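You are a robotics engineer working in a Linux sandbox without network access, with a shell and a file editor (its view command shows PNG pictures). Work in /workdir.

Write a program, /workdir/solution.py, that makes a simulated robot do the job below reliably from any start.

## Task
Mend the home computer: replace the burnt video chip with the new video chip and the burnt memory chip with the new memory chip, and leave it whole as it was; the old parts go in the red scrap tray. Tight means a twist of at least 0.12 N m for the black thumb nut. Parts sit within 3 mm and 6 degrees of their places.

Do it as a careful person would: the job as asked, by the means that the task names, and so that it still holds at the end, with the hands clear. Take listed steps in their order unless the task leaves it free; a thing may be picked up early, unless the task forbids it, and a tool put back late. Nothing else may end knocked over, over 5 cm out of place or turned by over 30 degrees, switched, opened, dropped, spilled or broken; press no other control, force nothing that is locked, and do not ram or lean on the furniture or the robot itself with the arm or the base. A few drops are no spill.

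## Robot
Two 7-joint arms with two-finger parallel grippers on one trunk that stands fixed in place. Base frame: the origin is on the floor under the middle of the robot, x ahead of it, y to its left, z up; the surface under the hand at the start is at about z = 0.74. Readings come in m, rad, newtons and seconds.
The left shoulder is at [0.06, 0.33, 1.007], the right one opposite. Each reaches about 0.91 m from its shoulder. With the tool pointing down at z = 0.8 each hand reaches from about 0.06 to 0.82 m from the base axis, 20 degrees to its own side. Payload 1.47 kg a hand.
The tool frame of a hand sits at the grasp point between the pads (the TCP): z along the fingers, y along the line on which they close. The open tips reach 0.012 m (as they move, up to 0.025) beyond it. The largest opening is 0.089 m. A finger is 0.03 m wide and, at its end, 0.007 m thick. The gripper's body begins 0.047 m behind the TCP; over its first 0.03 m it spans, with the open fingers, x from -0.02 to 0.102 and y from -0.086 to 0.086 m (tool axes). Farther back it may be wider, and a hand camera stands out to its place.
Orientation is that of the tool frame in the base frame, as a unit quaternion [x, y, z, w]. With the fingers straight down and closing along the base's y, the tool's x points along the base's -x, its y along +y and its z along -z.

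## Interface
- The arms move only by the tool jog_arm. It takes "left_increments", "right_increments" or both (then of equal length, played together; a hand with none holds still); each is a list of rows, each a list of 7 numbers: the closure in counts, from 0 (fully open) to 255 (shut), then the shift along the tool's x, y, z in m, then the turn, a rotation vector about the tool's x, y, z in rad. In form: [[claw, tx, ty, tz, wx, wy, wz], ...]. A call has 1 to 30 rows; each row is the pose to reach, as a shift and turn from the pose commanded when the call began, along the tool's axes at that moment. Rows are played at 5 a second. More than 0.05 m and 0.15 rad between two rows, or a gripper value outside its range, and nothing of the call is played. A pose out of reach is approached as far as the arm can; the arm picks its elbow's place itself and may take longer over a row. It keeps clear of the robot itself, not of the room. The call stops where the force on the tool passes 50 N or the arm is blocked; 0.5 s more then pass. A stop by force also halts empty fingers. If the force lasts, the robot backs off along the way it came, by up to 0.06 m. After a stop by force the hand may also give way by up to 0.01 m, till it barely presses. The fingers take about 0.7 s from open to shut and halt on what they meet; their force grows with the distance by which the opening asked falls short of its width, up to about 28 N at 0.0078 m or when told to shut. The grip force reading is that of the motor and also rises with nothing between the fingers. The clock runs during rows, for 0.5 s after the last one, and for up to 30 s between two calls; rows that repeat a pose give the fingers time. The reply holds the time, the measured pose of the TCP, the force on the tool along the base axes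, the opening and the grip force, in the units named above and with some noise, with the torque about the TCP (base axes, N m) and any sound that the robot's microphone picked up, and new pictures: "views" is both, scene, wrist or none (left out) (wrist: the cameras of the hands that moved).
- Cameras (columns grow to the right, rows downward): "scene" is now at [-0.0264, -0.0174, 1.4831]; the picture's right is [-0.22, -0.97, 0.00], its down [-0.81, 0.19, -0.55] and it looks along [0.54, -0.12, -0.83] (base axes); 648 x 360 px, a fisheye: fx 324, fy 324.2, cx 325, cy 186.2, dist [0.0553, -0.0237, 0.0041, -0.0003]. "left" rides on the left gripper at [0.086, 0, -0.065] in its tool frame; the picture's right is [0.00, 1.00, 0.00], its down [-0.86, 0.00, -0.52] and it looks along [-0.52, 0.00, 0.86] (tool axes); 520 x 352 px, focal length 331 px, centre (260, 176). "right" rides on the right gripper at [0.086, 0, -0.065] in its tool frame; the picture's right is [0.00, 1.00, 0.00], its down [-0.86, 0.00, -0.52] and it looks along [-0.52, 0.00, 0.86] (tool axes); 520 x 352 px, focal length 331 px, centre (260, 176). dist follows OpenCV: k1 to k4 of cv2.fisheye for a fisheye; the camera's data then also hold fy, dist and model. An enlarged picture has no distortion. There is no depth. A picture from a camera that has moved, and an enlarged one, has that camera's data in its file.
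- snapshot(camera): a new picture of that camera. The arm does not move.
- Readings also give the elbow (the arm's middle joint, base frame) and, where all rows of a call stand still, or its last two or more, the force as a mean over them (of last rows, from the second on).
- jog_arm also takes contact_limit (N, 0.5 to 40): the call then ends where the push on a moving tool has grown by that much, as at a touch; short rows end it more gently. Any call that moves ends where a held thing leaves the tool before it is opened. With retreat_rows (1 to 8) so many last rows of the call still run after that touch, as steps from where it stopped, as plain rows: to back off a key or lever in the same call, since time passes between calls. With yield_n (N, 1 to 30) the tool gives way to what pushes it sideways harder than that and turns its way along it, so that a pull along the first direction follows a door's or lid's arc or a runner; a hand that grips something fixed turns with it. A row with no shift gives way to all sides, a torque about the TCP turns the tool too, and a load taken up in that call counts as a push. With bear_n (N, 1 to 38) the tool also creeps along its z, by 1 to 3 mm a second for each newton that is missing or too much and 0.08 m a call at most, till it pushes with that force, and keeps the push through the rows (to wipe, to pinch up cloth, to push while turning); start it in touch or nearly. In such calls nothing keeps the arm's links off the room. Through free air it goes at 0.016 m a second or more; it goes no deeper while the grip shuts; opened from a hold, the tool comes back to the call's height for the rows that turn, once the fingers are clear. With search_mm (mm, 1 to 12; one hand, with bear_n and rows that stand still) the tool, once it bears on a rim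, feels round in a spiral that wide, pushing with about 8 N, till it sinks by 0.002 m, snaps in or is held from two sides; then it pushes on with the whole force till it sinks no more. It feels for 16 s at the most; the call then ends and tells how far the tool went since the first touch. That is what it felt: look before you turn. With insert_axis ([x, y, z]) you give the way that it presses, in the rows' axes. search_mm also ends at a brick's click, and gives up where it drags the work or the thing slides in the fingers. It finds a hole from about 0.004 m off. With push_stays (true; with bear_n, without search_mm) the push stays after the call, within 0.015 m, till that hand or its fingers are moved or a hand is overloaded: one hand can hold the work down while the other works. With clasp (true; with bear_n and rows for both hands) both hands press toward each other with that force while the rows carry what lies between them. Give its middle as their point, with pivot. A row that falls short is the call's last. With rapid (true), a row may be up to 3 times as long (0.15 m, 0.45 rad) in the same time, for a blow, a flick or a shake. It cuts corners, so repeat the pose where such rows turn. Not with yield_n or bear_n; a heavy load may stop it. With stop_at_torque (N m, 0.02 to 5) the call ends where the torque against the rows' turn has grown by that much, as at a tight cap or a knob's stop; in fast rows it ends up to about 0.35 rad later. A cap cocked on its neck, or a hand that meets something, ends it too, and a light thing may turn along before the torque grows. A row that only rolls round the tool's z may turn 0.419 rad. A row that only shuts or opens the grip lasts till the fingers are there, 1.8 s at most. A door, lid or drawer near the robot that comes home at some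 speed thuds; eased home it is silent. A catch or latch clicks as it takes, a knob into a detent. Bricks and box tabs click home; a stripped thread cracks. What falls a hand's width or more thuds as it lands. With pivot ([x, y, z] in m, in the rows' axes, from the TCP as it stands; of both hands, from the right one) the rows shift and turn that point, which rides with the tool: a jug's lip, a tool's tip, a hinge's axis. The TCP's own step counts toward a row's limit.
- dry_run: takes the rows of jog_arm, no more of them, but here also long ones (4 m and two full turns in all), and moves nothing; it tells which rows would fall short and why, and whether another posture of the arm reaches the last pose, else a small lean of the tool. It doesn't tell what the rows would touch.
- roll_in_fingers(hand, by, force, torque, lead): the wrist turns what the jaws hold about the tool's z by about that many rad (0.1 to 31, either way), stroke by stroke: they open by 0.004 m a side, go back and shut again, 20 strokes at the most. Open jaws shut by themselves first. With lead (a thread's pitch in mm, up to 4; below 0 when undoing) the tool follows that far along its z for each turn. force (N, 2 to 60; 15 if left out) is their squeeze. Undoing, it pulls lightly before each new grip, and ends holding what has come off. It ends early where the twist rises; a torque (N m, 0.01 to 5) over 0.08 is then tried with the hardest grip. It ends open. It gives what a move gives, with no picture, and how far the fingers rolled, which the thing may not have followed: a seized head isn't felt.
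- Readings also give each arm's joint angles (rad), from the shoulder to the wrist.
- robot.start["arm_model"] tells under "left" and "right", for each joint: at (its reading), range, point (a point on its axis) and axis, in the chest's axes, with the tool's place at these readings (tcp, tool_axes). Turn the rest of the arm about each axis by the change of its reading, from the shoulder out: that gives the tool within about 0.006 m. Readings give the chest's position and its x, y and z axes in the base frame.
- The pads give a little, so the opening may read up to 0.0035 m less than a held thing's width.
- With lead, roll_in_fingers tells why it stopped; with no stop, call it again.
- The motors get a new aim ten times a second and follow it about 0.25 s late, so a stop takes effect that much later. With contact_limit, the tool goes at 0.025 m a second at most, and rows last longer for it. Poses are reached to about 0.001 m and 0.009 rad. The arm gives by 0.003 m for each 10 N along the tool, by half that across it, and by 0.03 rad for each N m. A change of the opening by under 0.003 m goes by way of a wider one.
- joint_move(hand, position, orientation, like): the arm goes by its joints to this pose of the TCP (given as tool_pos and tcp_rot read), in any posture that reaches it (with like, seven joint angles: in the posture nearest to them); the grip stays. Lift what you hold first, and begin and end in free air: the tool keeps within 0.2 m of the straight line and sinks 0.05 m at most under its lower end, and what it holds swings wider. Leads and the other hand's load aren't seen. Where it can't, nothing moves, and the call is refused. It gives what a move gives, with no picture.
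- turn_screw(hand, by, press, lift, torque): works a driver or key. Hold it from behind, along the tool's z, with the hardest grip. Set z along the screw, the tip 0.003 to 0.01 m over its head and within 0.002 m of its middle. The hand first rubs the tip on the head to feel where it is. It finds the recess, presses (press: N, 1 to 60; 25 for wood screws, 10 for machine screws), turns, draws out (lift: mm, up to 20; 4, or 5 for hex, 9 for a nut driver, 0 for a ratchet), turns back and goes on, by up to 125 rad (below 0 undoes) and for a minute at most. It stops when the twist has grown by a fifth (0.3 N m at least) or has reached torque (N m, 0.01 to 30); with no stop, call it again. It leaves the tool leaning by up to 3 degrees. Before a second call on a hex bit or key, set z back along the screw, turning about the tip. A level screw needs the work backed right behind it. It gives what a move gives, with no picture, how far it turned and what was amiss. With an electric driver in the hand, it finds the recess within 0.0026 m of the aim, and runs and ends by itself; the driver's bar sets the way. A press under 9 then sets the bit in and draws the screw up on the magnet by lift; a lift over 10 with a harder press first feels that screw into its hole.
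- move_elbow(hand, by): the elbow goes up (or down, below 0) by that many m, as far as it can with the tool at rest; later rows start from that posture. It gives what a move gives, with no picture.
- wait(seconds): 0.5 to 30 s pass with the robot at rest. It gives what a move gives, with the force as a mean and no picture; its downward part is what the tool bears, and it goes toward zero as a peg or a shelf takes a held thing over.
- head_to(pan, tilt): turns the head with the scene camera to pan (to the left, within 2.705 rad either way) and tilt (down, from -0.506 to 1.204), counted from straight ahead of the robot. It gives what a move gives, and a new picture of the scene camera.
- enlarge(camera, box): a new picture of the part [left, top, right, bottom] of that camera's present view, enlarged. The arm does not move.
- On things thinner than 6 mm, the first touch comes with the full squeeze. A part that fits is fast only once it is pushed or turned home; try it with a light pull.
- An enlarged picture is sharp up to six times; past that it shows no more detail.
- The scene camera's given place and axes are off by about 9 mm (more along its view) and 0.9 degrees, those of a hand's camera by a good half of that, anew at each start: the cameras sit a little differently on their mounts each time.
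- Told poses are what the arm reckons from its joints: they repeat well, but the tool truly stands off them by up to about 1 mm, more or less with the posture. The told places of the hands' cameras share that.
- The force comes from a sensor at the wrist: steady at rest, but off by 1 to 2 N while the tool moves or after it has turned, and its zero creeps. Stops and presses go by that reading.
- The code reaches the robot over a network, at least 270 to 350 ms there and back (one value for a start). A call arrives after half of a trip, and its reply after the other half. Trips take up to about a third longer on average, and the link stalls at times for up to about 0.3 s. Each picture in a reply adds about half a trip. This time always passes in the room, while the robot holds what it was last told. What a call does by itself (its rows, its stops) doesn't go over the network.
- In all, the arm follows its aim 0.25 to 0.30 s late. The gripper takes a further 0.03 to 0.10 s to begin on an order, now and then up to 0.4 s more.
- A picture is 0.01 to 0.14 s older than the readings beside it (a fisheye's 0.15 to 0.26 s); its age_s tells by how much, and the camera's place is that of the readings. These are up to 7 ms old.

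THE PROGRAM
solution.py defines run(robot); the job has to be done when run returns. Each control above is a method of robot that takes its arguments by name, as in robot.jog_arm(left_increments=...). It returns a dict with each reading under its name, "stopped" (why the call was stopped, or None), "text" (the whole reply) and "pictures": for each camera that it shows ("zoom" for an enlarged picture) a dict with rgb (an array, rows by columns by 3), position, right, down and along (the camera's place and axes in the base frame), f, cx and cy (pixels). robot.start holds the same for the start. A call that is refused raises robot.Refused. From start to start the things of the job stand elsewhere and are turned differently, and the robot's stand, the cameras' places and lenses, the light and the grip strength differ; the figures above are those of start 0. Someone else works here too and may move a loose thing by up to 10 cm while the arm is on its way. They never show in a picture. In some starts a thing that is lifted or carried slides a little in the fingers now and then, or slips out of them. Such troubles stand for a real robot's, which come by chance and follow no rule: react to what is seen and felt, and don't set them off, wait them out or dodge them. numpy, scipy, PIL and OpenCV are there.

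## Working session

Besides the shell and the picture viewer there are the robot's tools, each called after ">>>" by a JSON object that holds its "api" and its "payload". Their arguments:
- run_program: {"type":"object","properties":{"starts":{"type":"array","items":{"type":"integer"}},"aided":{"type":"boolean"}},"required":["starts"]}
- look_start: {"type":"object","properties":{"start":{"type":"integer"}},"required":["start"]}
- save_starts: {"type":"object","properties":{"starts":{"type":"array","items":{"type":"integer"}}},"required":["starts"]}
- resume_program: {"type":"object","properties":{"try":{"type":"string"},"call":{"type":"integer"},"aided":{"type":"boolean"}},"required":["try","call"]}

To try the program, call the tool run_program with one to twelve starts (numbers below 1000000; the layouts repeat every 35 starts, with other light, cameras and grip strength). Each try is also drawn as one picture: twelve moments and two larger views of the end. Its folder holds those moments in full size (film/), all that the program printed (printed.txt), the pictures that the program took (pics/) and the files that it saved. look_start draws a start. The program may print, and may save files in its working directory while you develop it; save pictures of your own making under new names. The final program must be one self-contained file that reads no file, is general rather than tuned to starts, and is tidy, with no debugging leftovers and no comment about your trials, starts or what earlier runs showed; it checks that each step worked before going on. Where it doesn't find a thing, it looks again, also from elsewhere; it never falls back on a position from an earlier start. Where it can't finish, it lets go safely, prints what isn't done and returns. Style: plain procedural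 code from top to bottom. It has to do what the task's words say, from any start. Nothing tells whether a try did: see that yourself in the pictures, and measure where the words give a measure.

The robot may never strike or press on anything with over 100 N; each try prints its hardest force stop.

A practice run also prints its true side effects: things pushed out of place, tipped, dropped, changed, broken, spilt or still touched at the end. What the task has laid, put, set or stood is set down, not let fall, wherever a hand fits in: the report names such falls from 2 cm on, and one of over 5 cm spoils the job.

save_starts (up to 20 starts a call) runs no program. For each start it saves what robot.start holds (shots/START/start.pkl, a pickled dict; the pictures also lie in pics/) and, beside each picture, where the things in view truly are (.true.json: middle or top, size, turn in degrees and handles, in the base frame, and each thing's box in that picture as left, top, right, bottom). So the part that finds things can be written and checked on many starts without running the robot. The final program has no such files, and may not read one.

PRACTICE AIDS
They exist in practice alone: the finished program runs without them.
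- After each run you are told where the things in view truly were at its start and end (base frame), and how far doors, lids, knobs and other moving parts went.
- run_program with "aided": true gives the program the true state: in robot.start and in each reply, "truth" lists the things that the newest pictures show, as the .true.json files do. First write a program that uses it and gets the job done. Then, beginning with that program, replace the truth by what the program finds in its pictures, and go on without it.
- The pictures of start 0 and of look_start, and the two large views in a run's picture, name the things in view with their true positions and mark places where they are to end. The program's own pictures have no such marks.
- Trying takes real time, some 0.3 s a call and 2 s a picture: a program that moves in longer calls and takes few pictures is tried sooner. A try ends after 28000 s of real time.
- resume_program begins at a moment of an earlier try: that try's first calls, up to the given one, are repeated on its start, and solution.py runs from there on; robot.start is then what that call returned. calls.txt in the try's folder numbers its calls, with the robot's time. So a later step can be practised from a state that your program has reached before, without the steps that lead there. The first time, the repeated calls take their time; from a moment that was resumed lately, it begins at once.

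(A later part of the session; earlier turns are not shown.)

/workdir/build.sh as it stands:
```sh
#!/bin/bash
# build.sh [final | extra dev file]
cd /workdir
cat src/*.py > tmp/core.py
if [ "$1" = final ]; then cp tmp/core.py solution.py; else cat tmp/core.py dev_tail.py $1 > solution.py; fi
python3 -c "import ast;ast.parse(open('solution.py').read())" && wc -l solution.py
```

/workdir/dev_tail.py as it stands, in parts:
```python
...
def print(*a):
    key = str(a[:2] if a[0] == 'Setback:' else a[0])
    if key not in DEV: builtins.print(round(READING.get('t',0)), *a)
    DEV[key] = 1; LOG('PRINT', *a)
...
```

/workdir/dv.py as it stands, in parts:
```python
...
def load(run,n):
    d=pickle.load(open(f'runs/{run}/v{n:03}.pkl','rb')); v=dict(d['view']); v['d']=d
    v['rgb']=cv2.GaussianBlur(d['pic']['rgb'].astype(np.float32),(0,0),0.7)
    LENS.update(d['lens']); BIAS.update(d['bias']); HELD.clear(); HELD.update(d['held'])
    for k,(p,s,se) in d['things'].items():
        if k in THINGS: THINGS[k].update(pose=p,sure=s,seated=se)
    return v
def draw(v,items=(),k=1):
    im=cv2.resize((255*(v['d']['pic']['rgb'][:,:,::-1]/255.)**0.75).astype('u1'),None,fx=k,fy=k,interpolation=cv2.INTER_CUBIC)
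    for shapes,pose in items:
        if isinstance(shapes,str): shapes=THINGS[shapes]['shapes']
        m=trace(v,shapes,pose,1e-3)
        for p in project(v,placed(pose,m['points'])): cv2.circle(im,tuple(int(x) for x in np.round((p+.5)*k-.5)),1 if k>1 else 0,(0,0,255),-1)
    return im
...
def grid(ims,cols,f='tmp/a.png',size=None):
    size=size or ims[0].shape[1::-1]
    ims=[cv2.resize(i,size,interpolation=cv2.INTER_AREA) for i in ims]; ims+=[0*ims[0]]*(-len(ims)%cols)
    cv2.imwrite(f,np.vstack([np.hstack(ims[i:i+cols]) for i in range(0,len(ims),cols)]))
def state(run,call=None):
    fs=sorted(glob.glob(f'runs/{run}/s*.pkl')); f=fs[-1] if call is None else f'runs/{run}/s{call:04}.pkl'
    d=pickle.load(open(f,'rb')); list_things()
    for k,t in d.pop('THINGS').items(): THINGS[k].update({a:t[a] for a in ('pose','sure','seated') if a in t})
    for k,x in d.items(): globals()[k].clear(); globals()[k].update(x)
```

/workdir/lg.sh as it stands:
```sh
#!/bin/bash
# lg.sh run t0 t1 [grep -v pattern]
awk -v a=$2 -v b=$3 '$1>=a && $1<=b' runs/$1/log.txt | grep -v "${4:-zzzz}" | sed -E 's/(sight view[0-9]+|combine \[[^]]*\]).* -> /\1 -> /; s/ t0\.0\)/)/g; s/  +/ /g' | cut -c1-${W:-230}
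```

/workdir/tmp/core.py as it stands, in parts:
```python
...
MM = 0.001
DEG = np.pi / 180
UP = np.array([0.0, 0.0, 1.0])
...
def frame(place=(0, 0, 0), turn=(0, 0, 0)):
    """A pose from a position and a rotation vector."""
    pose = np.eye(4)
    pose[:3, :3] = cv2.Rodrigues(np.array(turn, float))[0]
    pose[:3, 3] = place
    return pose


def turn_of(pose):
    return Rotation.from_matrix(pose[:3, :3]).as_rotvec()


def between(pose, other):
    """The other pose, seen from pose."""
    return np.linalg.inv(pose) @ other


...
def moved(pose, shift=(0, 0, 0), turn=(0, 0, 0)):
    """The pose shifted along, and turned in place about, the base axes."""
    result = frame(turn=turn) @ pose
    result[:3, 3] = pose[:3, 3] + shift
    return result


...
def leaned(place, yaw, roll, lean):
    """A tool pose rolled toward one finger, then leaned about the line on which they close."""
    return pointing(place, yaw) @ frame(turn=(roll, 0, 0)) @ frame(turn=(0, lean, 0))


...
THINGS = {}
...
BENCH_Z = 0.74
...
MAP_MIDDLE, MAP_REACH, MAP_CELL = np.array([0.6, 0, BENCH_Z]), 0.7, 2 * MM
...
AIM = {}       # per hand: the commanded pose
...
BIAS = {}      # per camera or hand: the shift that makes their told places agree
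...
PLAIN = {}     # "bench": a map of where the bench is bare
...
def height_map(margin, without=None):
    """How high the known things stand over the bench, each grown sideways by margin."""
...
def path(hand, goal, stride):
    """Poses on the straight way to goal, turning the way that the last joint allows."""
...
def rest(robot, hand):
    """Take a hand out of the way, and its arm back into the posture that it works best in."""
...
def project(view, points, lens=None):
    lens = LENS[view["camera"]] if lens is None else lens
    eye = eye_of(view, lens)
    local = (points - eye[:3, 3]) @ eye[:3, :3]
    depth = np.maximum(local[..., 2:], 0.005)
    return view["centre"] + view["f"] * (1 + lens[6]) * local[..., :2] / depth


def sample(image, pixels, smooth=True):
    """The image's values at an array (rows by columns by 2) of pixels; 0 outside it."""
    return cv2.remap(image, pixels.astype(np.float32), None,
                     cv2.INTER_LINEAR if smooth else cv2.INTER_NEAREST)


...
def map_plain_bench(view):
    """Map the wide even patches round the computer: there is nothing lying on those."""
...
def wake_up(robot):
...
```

>>> {"api": "run_program", "payload": {"starts": [4,25], "aided": true}}

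```text
start 4: the program ran to its end; ended at 679 s after 331 calls; force stops 0; side effects: none; picture: runs/014_start4/film.png
truly, at the start (base frame, m): tin shield middle [0.615, 0.068, 0.777], turned -90.0 degrees; new video chip middle [0.698, 0.203, 0.745], turned -132.0 degrees; new memory chip middle [0.494, 0.096, 0.745], turned -22.0 degrees; sound chip middle [0.577, -0.046, 0.758], turned -90.0 degrees; system chip middle [0.613, -0.046, 0.758], turned -90.0 degrees; black thumb nut middle [0.663, 0.13, 0.791], turned -90.0 degrees; black thumb nut middle [0.663, 0.006, 0.791], turned -90.0 degrees; black thumb nut middle [0.567, 0.006, 0.791], turned -90.0 degrees; scrap top [0.79, -0.035, 0.744], turned -90.0 degrees; control panel middle [0.64, -0.235, 0.753], turned 0.0 degrees
truly, at the end (base frame, m): 
679 Traceback (most recent call last):
  File "solution.py", line 1609, in run
    try: _run(Proxy(robot))
         ~~~~^^^^^^^^^^^^^^
  File "solution.py", line 1639, in _run
    locate(robot, name)
    ~~~~~~^^^^^^^^^^^^^
  File "solution.py", line 1625, in locate
    t = min(ts, key=lambda t: np.linalg.norm(t['centre'] - th['pose'][:3, 3]))
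ValueError: min() iterable argument is empty

start 25: the program ran to its end; ended at 942 s after 505 calls; force stops 0; side effects: none; picture: runs/014_start25/film.png
truly, at the start (base frame, m): tin shield middle [0.565, -0.032, 0.777], turned -90.0 degrees; new video chip middle [0.65, 0.186, 0.745], turned -22.0 degrees; new memory chip middle [0.72, 0.083, 0.745], turned 11.0 degrees; sound chip middle [0.527, -0.146, 0.758], turned -90.0 degrees; system chip middle [0.563, -0.146, 0.758], turned -90.0 degrees; black thumb nut middle [0.613, 0.03, 0.791], turned -90.0 degrees; black thumb nut middle [0.613, -0.094, 0.791], turned -90.0 degrees; black thumb nut middle [0.517, -0.094, 0.791], turned -90.0 degrees; scrap top [0.724, -0.153, 0.744], turned -48.0 degrees; control panel middle [0.59, -0.335, 0.753], turned 0.0 degrees; panel rest middle [0.59, -0.335, 0.746], turned 0.0 degrees; chip pad middle [0.74, 0.005, 0.744], turned -90.0 degrees
truly, at the end (base frame, m): tin shield middle [0.362, 0.25, 0.764], turned -86.0 degrees; new video chip middle [0.648, 0.183, 0.745], turned -23.0 degrees; processor chip middle [0.566, -0.028, 0.758], turned -90.0 degrees; new memory chip middle [0.275, 0.025, 0.745], turned 96.0 degrees; sound chip middle [0.527, -0.146, 0.758], turned -90.0 degrees; system chip middle [0.563, -0.146, 0.758], turned -90.0 degrees; heat sink middle [0.422, 0.032, 0.749], turned -118.0 degrees; clock board middle [0.349, -0.025, 0.747], turned -90.0 degrees; black thumb nut middle [0.417, -0.093, 0.748], turned 55.0 degrees; black thumb nut middle [0.407, -0.031, 0.748], turned -143.0 degrees; burnt video chip middle [0.601, -0.028, 0.758], turned -90.0 degrees; burnt memory chip middle [0.53, -0.026, 0.758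], turned -90.0 degrees; scrap top [0.724, -0.153, 0.744], turned -48.0 degrees; arcade stick case middle [0.565, -0.58, 0.771], turned -90.0 degrees; encoder board middle [0.725, -0.555, 0.745], turned -90.0 degrees; thumb nut middle [0.725, -0.635, 0.748], turned 90.0 degrees
456 Setback: there is no free place for the new video chip
511 Setback: the fingers missed the new video chip
889 Setback: there is no free place for the clock board
932 Setback: the left arm did not get to its goal
```

```bash
cd /workdir && grep -h joint_move runs/014*/log.txt; for r in 014_start4 014_start25; do ./lg.sh $r 420 2000 'sight\|combine\|plan_proper\|set_down\|>>>' | sed -E "s/'(name|size|box)': [^:]*('[a-z_]*':|\})/\2/g; s/T\[.*//" | cut -c1-170; done
```

```text
   7.5   joint_move right [1.787, -0.552, -2.002, 1.632, -0.522, 1.299, -1.696] [0.147, 0.377, -0.728, 1.646, 0.26, 1.218, -2.208]
 725.6  joint_move left [2.206, -0.344, -2.585, 1.646, -0.185, 1.208, -1.908] [0.141, 0.375, -0.723, 1.646, 0.265, 1.222, -2.208]
   2.9   joint_move left [1.874, -0.478, -2.14, 1.635, -0.421, 1.26, -1.752] [0.148, 0.379, -0.731, 1.649, 0.265, 1.216, -2.21]
 435.1 examine new video chip (695.0 203.8 740.0 y-132.5) False -> (697.5 203.4 740.0 y-131.7) 
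 448.1 take new video chip [..] -> None (-0.8 -0.5 30.5 y180.0 t-0.4) op 0.0139 
 448.1 plan_free_place -> (651.3 339.7 770.5 y90.0 t-0.4) 
 470.9 examine new memory chip (492.5 96.6 740.0 y-22.5) False -> (494.0 96.9 740.0 y-22.4) 
 481.4 take new memory chip [..] -> None (-1.1 -0.7 30.2 y0.0 t-0.3) op 0.0139 
 481.4 plan_free_place -> (399.2 -30.2 770.2 y-90.0 t-0.3) 
 500.9 TUMBLE new video chip 20 (652.0 339.0 740.5 y-90.0) {'centre': [0.652, 0.339, 0.745], 'yaw': -90.0, 'tilt': 0, 'foot_top_z': [0.74, 0.749]}
 509.3 TUMBLE new video chip 22 (652.0 339.0 749.5 y-90.0) {'centre': [0.652, 0.339, 0.745], 'yaw': -90.0, 'tilt': 0, 'foot_top_z': [0.74, 0.749]}
 509.3 plan_any_grip new video chip [..] -> [left (652.0 342.2 770.1 y90.0 t-30.0) 0.0160] 
 522.9 take new video chip [..] -> None (7.2 0.1 19.4 y179.9 t30.3) op 0.0158 
 522.9 plan_free_place -> (470.8 -95.3 769.0 y-90.2 t-60.0) 
 546.4 TUMBLE new video chip 24 (471.0 -116.5 765.0 y-57.5 t90.0) {'centre': [0.471, -0.121, 0.765], 'yaw': 90.0, 'tilt': 90, 'foot_top_z': [0.74, 0.791]}
 546.4 plan_any_grip new video chip [..] -> [left (471.0 -124.2 770.1 y-89.7 t-30.0) 0.0160] 
 562.2 take new video chip [..] -> None (-4.0 -0.1 7.6 y-0.1 t-60.0) op 0.0158 
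 562.2 plan_free_place -> (470.6 -115.6 765.5 y-89.8 t-60.0) 
 579.8 TUMBLE new video chip 26 (470.0 -122.0 740.5 y-89.7) {'centre': [0.47, -0.122, 0.745], 'yaw': -90.0, 'tilt': 180, 'foot_top_z': [0.74, 0.749]}
 592.6 TUMBLE heat sink 28 (680.0 279.0 740.0 y-90.0) {'centre': [0.68, 0.279, 0.749], 'yaw': -90.0, 'tilt': 0, 'foot_top_z': [0.74, 0.758]}
 601.0 TUMBLE heat sink 30 (680.0 279.0 758.0 y-90.0) {'centre': [0.68, 0.279, 0.749], 'yaw': -90.0, 'tilt': 0, 'foot_top_z': [0.74, 0.758]}
 601.0 plan_any_grip heat sink [..] -> [left (680.0 284.9 770.1 y90.0 t-30.0) 0.0220] 
 615.5 take heat sink [..] -> None (0.1 -0.4 13.4 y-179.8 t29.6) op 0.0221 
 615.5 plan_free_place -> (670.7 261.8 765.7 y60.5 t-60.0) 
 640.5 TUMBLE heat sink 32 (677.5 271.2 759.0 y-128.7 t90.0) {'centre': [0.682, 0.279, 0.759], 'yaw': 60.0, 'tilt': 90, 'foot_top_z': [0.74, 0.778]}
 640.5 plan_any_grip heat sink [..] -> [left (684.9 284.1 770.1 y60.0 t-30.0) 0.0220] 
 656.0 take heat sink [..] -> None (-6.5 -0.2 18.0 y0.2 t-59.5) op 0.0221 
 656.0 plan_free_place -> (680.6 292.0 765.5 y-89.7 t-59.5) 
 678.6 PRINT Traceback (most recent call last):
 678.6 END real 789 pictures 35
 425.2 take clock board [..] -> None (1.9 0.2 32.5 y179.9 t-0.3) op 0.024 
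 425.2 plan_free_place -> (349.5 -27.4 772.5 y90.0 t-0.3) 
 446.5 examine new video chip (654.6 182.9 740.0 y-22.5) False -> (649.7 186.1 740.0 y-22.1) 
 456.1 take new video chip [..] -> None (0.2 -0.2 29.5 y-0.2 t-0.6) op 0.014 
 456.1 PRINT Setback: there is no free place for the new video chip
 456.1 PRINT Setback: there is no free place for the new video chip
 464.1 examine new video chip (649.2 187.5 741.5 y-22.1) True -> (649.6 186.7 741.5 y-21.9) 
 474.5 take new video chip [..] -> None (0.5 0.5 30.0 y0.3 t-0.4) op 0.014 
 474.5 PRINT Setback: there is no free place for the new video chip
 474.5 PRINT Setback: there is no free place for the new video chip
 482.5 examine new video chip (649.2 187.4 741.2 y-21.9) True -> (648.8 187.0 741.2 y-21.6) 
 493.4 take new video chip [..] -> None (-0.4 0.4 29.9 y0.2 t-0.0) op 0.014 
 493.4 PRINT Setback: there is no free place for the new video chip
 493.4 PRINT Setback: there is no free place for the new video chip
 501.6 examine new video chip (648.0 186.7 741.5 y-22.1) True -> (648.9 185.7 741.5 y-21.7) 
 510.6 PRINT Setback: the fingers missed the new video chip
 515.5 examine new video chip (648.9 185.7 741.5 y-21.7) True -> (649.3 185.5 741.5 y-22.3) 
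 522.9 PRINT Setback: the fingers missed the new video chip
 527.9 examine new video chip (649.3 185.5 741.5 y-22.3) True -> (647.8 182.6 741.5 y-22.7) 
 527.9 plan_any_grip new video chip [(0.0 0.0 30.2 y-0.0 t-0.0) (0.0 0.0 30.2 y-0.0 t-0.0)] -> [left (647.8 182.6 763.5 y67.3 t-0.0) 0.0510] 
 542.8 take new video chip [(0.0 0.0 30.2 y-0.0 t-0.0) (0.0 0.0 30.2 y-0.0 t-0.0)] -> None (-0.6 -0.6 22.7 y89.8 t-0.5) op 0.0508 
 542.8 PRINT Setback: there is no free place for the new video chip
 542.8 PRINT Setback: there is no free place for the new video chip
 557.0 examine new video chip (647.3 182.8 741.3 y-22.7) False -> (648.1 183.1 740.0 y-22.7) 
 566.7 take new video chip [..] -> None (0.6 0.2 30.2 y-0.2 t-0.4) op 0.014 
 566.7 PRINT Setback: there is no free place for the new video chip
 566.7 PRINT Setback: there is no free place for the new video chip
 574.8 examine new video chip (648.5 183.5 740.8 y-22.7) True -> (648.3 183.0 740.8 y-22.7) 
 585.3 take new video chip [..] -> None (0.5 -0.1 29.9 y0.0 t-0.2) op 0.014 
 585.3 PRINT Setback: there is no free place for the new video chip
 585.3 PRINT Setback: there is no free place for the new video chip
 598.2 examine new memory chip (722.4 80.0 740.0 y10.0) False -> (719.8 83.4 740.0 y11.3) 
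 607.4 examine chip pad (744.6 2.9 740.0 y-90.0) -> (740.1 5.3 740.0 y-89.9) 
 611.9 examine new memory chip (719.8 83.4 740.0 y11.3) True -> (719.8 83.5 740.0 y11.3) 
 621.4 take new memory chip [..] -> None (-0.2 0.3 30.2 y0.2 t-0.1) op 0.014 
 621.4 plan_free_place -> (275.1 4.0 770.2 y-90.0 t-0.1) 
 644.8 TUMBLE new video chip 31 (648.0 183.0 740.5 y-22.7) {'centre': [0.648, 0.183, 0.745], 'yaw': -23.0, 'tilt': 0, 'foot_top_z': [0.74, 0.749]}
 653.2 TUMBLE new video chip 33 (648.0 183.0 749.5 y-22.7) {'centre': [0.648, 0.183, 0.745], 'yaw': -23.0, 'tilt': 0, 'foot_top_z': [0.74, 0.749]}
 653.2 plan_any_grip new video chip [..] -> [left (648.8 184.8 768.0 y67.3 t-30.0) 0.0510] 
 667.4 take new video chip [..] -> None (7.6 0.1 17.3 y90.2 t29.8) op 0.0508 
 667.4 PRINT Setback: there is no free place for the new video chip
 667.4 PRINT Setback: there is no free place for the new video chip
 683.5 TUMBLE heat sink 35 (422.0 33.0 740.0 y-90.0) {'centre': [0.422, 0.033, 0.749], 'yaw': -90.0, 'tilt': 0, 'foot_top_z': [0.74, 0.758]}
 691.7 TUMBLE heat sink 37 (422.0 33.0 758.0 y-90.0 t-0.0) {'centre': [0.422, 0.033, 0.749], 'yaw': -90.0, 'tilt': 0, 'foot_top_z': [0.74, 0.758]}
 691.7 plan_any_grip heat sink [..] -> [left (422.0 27.1 770.1 y-90.0 t-30.0) 0.0220] 
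 704.5 take heat sink [..] -> None (1.5 -0.0 13.0 y0.1 t30.1) op 0.022 
 704.5 plan_free_place -> (402.8 21.1 765.3 y29.9 t-60.0) 
 725.6 joint_move left [2.206, -0.344, -2.585, 1.646, -0.185, 1.208, -1.908] [0.141, 0.375, -0.723, 1.646, 0.265, 1.222, -2.208]
 738.7 TUMBLE heat sink 39 (414.2 27.5 759.0 y-62.3 t90.0) {'centre': [0.422, 0.032, 0.759], 'yaw': -150.0, 'tilt': 90, 'foot_top_z': [0.74, 0.778]}
 738.7 plan_any_grip heat sink [..] -> [left (427.1 34.9 778.5 y30.0 t-30.0) 0.0220] 
 751.6 take heat sink [..] -> None (-3.4 0.6 25.2 y179.6 t-59.8) op 0.022 
 751.6 plan_free_place -> (410.4 14.5 765.3 y59.9 t-59.8) 
 775.4 TUMBLE heat sink 41 (422.0 32.0 740.0 y-120.0) {'centre': [0.422, 0.032, 0.749], 'yaw': -118.0, 'tilt': 180, 'foot_top_z': [0.74, 0.758]}
 783.7 TUMBLE near nut 43 (428.0 -35.0 740.0 y30.4) {'centre': [0.428, -0.035, 0.748], 'yaw': 144.0, 'tilt': 0, 'foot_top_z': [0.74, 0.756]}
 792.0 TUMBLE near nut 45 (428.0 -35.0 756.0 y30.4) {'centre': [0.428, -0.035, 0.748], 'yaw': 144.0, 'tilt': 0, 'foot_top_z': [0.74, 0.756]}
 792.0 plan_any_grip near nut [..] -> [left (423.1 -37.9 770.1 y-149.6 t-30.0) 0.0200] 
 806.4 take near nut [..] -> None (1.6 0.5 15.5 y-180.0 t29.7) op 0.0184 
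 806.4 plan_free_place -> (392.7 -22.7 765.4 y-30.4 t-60.0) 
 828.8 TUMBLE near nut 47 (404.1 -30.0 749.0 y122.9 t90.0) {'centre': [0.411, -0.034, 0.749], 'yaw': -120.0, 'tilt': 90, 'foot_top_z': [0.736, 0.762]}
 828.8 plan_any_grip near nut [..] -> [left (409.1 -32.9 769.4 y-29.8 t-18.0) 0.0200] 
 828.8 !! 430 left hand out of reach, approached as far as the arm can: row 3 (row 3: joint 6, 7 at its end (1 is at the shoulder); short by 0.003 m and 0.017 rad)
 831.9 !! 431 left hand out of reach, approached as far as the arm can: row 1 (row 1: joint 6, 7 at its end (1 is at the shoulder); short by 0.006 m and 0.017 rad)
 834.9 !! 433 left hand out of reach, approached as far as the arm can: row 1 (row 1: joint 6, 7 at its end (1 is at the shoulder); short by 0.005 m and 0.017 rad)
 836.9 !! 435 left hand out of reach, approached as far as the arm can: row 1 (row 1: joint 6, 7 at its end (1 is at the shoulder); short by 0.003 m and 0.017 rad)
 840.8 take near nut [..] -> None (3.2 0.4 19.8 y-0.8 t107.4) op 0.0184 
 840.8 plan_free_place -> (394.2 -23.6 765.4 y-29.8 t-60.0) 
 861.4 TUMBLE near nut 49 (407.0 -31.0 740.0 y-30.1) {'centre': [0.407, -0.031, 0.748], 'yaw': -143.0, 'tilt': 180, 'foot_top_z': [0.74, 0.756]}
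 869.7 TUMBLE clock board 51 (349.0 -26.0 739.5 y-90.1) {'centre': [0.349, -0.026, 0.747], 'yaw': -90.0, 'tilt': 0, 'foot_top_z': [0.74, 0.755]}
 878.0 TUMBLE clock board 53 (349.0 -26.0 754.5 y-90.1) {'centre': [0.349, -0.026, 0.747], 'yaw': -90.0, 'tilt': 0, 'foot_top_z': [0.74, 0.755]}
 878.0 plan_any_grip clock board [..] -> [left (349.0 -30.9 775.7 y-90.1 t-30.0) 0.0240] 
 888.8 take clock board [..] -> None (6.5 -0.2 21.0 y-0.3 t30.2) op 0.024 
 888.8 PRINT Setback: there is no free place for the clock board
 888.8 PRINT Setback: there is no free place for the clock board
 899.9 TUMBLE new memory chip 55 (275.0 2.0 740.5 y-89.8) {'centre': [0.275, 0.002, 0.745], 'yaw': -90.0, 'tilt': 0, 'foot_top_z': [0.74, 0.749]}
 908.2 TUMBLE new memory chip 57 (275.0 2.0 749.5 y-89.8) {'centre': [0.275, 0.002, 0.745], 'yaw': -90.0, 'tilt': 0, 'foot_top_z': [0.74, 0.749]}
 908.2 plan_any_grip new memory chip [..] -> [left (275.0 -1.2 770.1 y-89.8 t-30.0) 0.0160] 
 921.1 take new memory chip [..] -> None (7.5 0.0 19.6 y0.2 t29.9) op 0.0159 
 921.1 plan_free_place -> (249.8 4.1 765.6 y-0.8 t-60.0) 
 927.0 !! 494 left hand out of reach, approached as far as the arm can: row 5 (row 5: the arm would meet the robot's body; short by 0.001 m and 0.105 rad)
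 929.1 !! 495 left hand out of reach, approached as far as the arm can: row 1 (row 1: the arm would meet the robot's body; short by 0.001 m and 0.105 rad)
 930.1 !! 496 left hand out of reach, approached as far as the arm can: row 1 (row 1: the arm would meet the robot's body; short by 0.001 m and 0.105 rad)
 931.1 !! 497 left hand out of reach, approached as far as the arm can: row 1 (row 1: the arm would meet the robot's body; short by 0.001 m and 0.105 rad)
 932.1 PRINT Setback: the left arm did not get to its goal
 932.1 plan_free_place -> (249.8 4.1 765.6 y-0.8 t-60.0) 
 932.1 !! 498 left hand out of reach, approached as far as the arm can: row 1 (row 1: the arm would meet the robot's body; short by 0.001 m and 0.105 rad)
 933.2 !! 499 left hand out of reach, approached as far as the arm can: row 1 (row 1: the arm would meet the robot's body; short by 0.001 m and 0.105 rad)
 934.2 !! 500 left hand out of reach, approached as far as the arm can: row 1 (row 1: the arm would meet the robot's body; short by 0.001 m and 0.105 rad)
 935.2 !! 501 left hand out of reach, approached as far as the arm can: row 1 (row 1: the arm would meet the robot's body; short by 0.001 m and 0.105 rad)
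 936.2 !! 502 left hand out of reach, approached as far as the arm can: row 1 (row 1: the arm would meet the robot's body; short by 0.001 m and 0.105 rad)
 937.2 PRINT Setback: the left arm did not get to its goal
 941.7 END real 1069 pictures 58
```

```bash
cd /workdir && cat > tmp/q.py <<'E'
exec(open('dv.py').read())
ims=[]
for run,ns in (('014_start4',(23,25,26,31,33,34)),('014_start25',(38,39,40,41,46,48))):
  for n in ns:
    v=load(run,n); ims.append(draw(v,[]))
grid(ims,4,size=(440,298))
s=pickle.load(open('shots/0/start.pkl','rb')); print(s['arm_model']['left']['range'])
E
python3 tmp/q.py; grep -l dry_run runs/*/calls.txt *.py | head
```

```text
[[-3.05433, 3.05433], [-2.02458, 2.05949], [-3.05433, 3.05433], [-0.05236, 3.15905], [-3.05433, 3.05433], [-1.65806, 3.10669], [-3.05433, 3.05433]]
```

View /workdir/tmp/a.png

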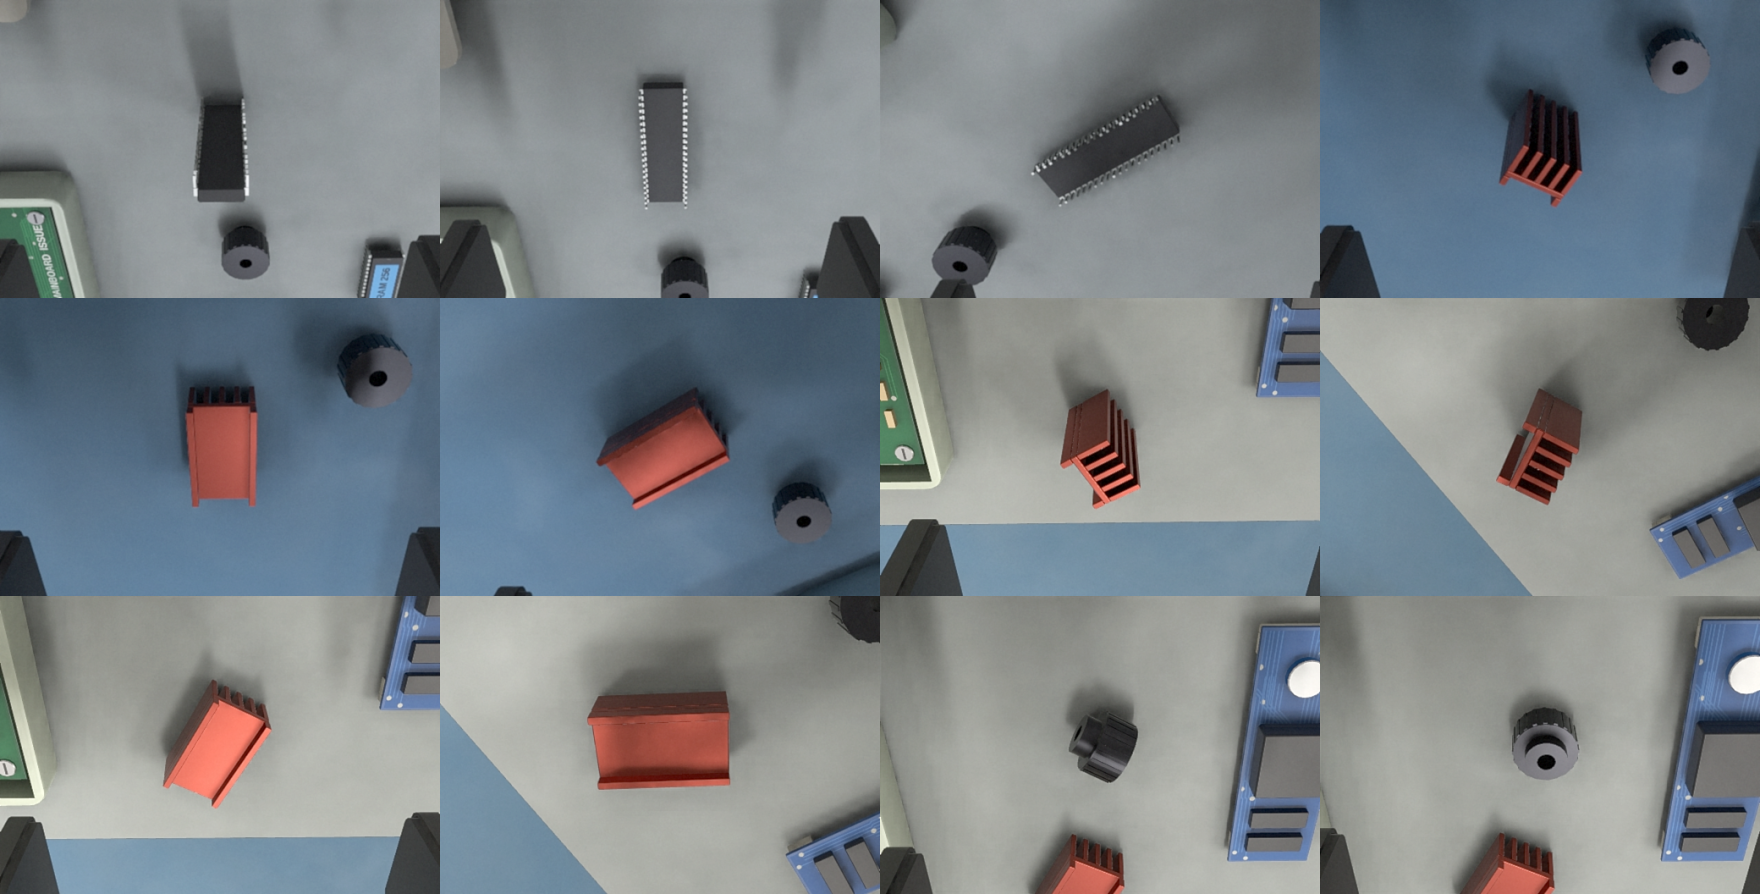

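```bash
cd /workdir && cat > tmp/pm.py <<'E'
exec(open('dv.py').read())
ims=[]
for run in sys.argv[1:]:
    v=load(run,2); state(run); v['told']=moved(v['told'],BIAS['scene']); map_plain_bench(v)
    steps=np.arange(-350,351)*MAP_CELL; x,y=np.meshgrid(steps,steps)
    im=sample(v['rgb'],project(v,np.dstack([x,y,0*x])+MAP_MIDDLE))[...,::-1].copy()
    im[PLAIN['bench']]+=(0,45,0); im[height_map(0)>BENCH_Z+MM]+=(0,0,70)
    ims.append(np.clip(im,0,255).astype('u1').transpose(1,0,2)[::-1,::-1][150:560,70:620])
grid(ims,3,size=(500,373))
E
python3 tmp/pm.py 014_start25 014_start4 013_start21 013_start15 013_start2 013_start11
```

```text
(no output)
```

View /workdir/tmp/a.png

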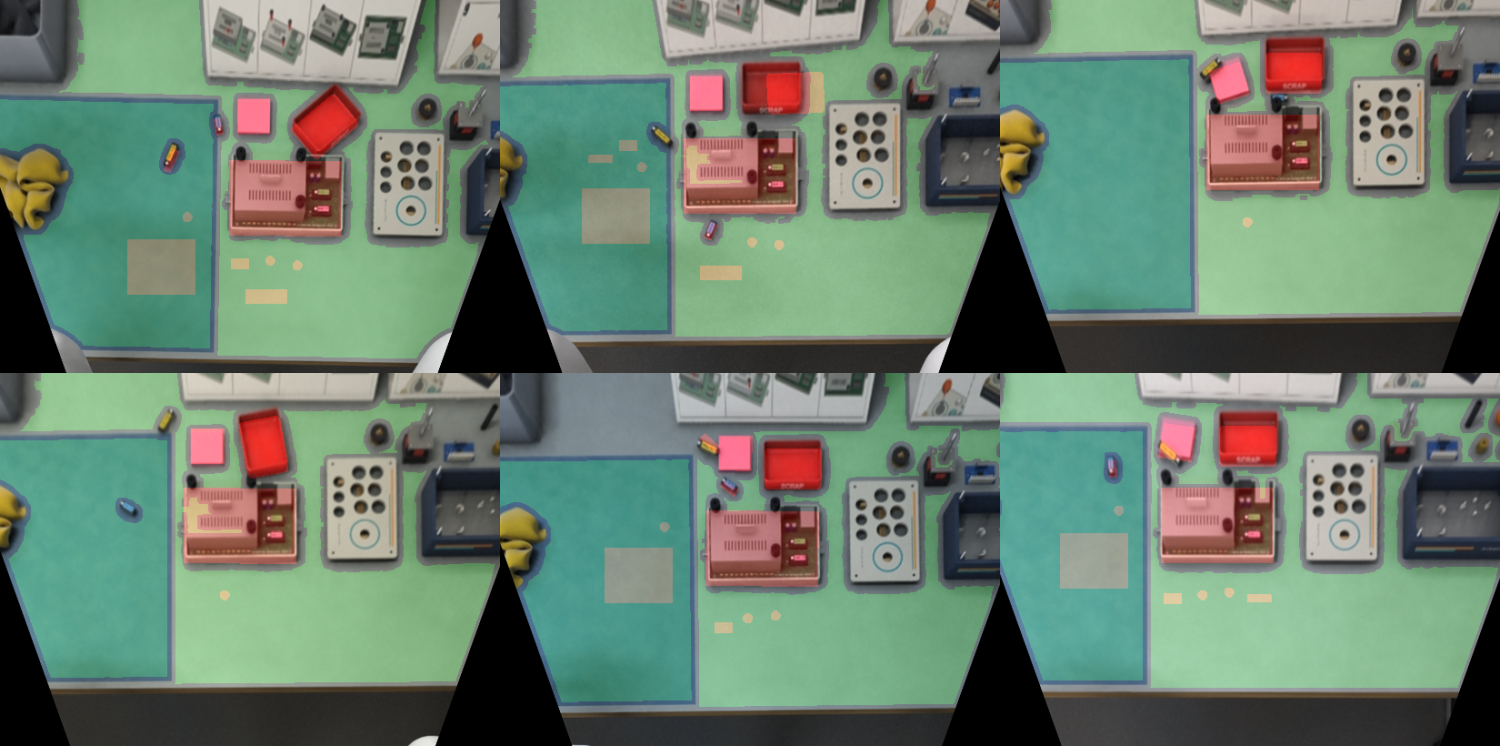

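```bash
cd /workdir && cat > x_dry.py <<'E'

def _run(robot):
    wake_up(robot)
    THINGS['computer']['pose'] = frame((0.6, 0, 0.74), UP * -90 * DEG)
    rest(robot, 'right'); rest(robot, 'left')
    for g in (leaned((0.5,0.1,0.8),-1.5,0,0), leaned((0.4091,-0.0329,0.7694),-29.8*DEG,0,-18*DEG), leaned((0.25,0.004,0.7656),0,0,60*DEG), leaned((0.95,0.1,0.8),-1.5,0,0)):
        steps = [between(AIM['left'], p) for p in path('left', g, 0.05)][::-3][::-1]
        t=time.time(); r = robot.dry_run(left_increments=[[0, *map(float, s[:3, 3]), *map(float, turn_of(s))] for s in steps])
        builtins.print(len(steps), list(r), r['stopped'], r['text'][:450], round(time.time()-t,1))
E
./build.sh x_dry.py
```

```text
1620 solution.py
```

>>> {"api": "run_program", "payload": {"starts": [25], "aided": true}}

```text
start 25: the program ran to its end; ended at 10 s after 7 calls; force stops 0; side effects: none; picture: runs/015_start25/film.png
truly, at the start (base frame, m): tin shield middle [0.565, -0.032, 0.777], turned -90.0 degrees; new video chip middle [0.65, 0.186, 0.745], turned -22.0 degrees; new memory chip middle [0.72, 0.083, 0.745], turned 11.0 degrees; sound chip middle [0.527, -0.146, 0.758], turned -90.0 degrees; system chip middle [0.563, -0.146, 0.758], turned -90.0 degrees; black thumb nut middle [0.613, 0.03, 0.791], turned -90.0 degrees; black thumb nut middle [0.613, -0.094, 0.791], turned -90.0 degrees; black thumb nut middle [0.517, -0.094, 0.791], turned -90.0 degrees; scrap top [0.724, -0.153, 0.744], turned -48.0 degrees; control panel middle [0.59, -0.335, 0.753], turned 0.0 degrees; panel rest middle [0.59, -0.335, 0.746], turned 0.0 degrees; chip pad middle [0.74, 0.005, 0.744], turned -90.0 degrees
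truly, at the end (base frame, m): tin shield middle [0.565, -0.032, 0.777], turned -90.0 degrees; new video chip middle [0.65, 0.186, 0.745], turned -22.0 degrees; new memory chip middle [0.72, 0.083, 0.745], turned 11.0 degrees; sound chip middle [0.527, -0.146, 0.758], turned -90.0 degrees; system chip middle [0.563, -0.146, 0.758], turned -90.0 degrees; black thumb nut middle [0.613, 0.03, 0.791], turned -90.0 degrees; black thumb nut middle [0.613, -0.094, 0.791], turned -90.0 degrees; black thumb nut middle [0.517, -0.094, 0.791], turned -90.0 degrees; scrap top [0.724, -0.153, 0.744], turned -48.0 degrees; arcade stick case middle [0.565, -0.58, 0.771], turned -90.0 degrees; yellow cloth middle [0.563, 0.505, 0.76], its own corners [[0.459, 0.548, 0.75], [0.501, 0.466, 0.741], [0.616, 0.416, 0.741], [0.585, 0.573, 0.742]], 23% lying open; encoder board middle [0.725, -0.555, 0.745], turned -90.0 degrees; thumb nut middle [0.725, -0.635, 0.748], turned 90.0 degrees; sticker box middle [0.715, 0.71, 0.755], turned -95.0 degrees; thumb nut middle [0.725, -0.69, 0.748], turned 90.0 degrees; lever unit middle [0.725, -0.455, 0.781], turned -90.0 degrees
4 ['stopped', 'text', 'every row is in reach', 'truth', 'pictures'] None every row is in reach 0.3
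5 ['stopped', 'text', 'every row is in reach', 'truth', 'pictures'] None every row is in reach 0.3
7 ['stopped', 'text', 'every row is in reach', 'truth', 'pictures'] None every row is in reach 0.8
5 ['stopped', 'text', 'left hand would fall short', 'truth', 'pictures'] None left hand would fall short: row 4, 5 (row 4: the arm is stretched; short by 0.141 m and 0.017 rad; no clear posture reaches the last pose from here) 0.8
```

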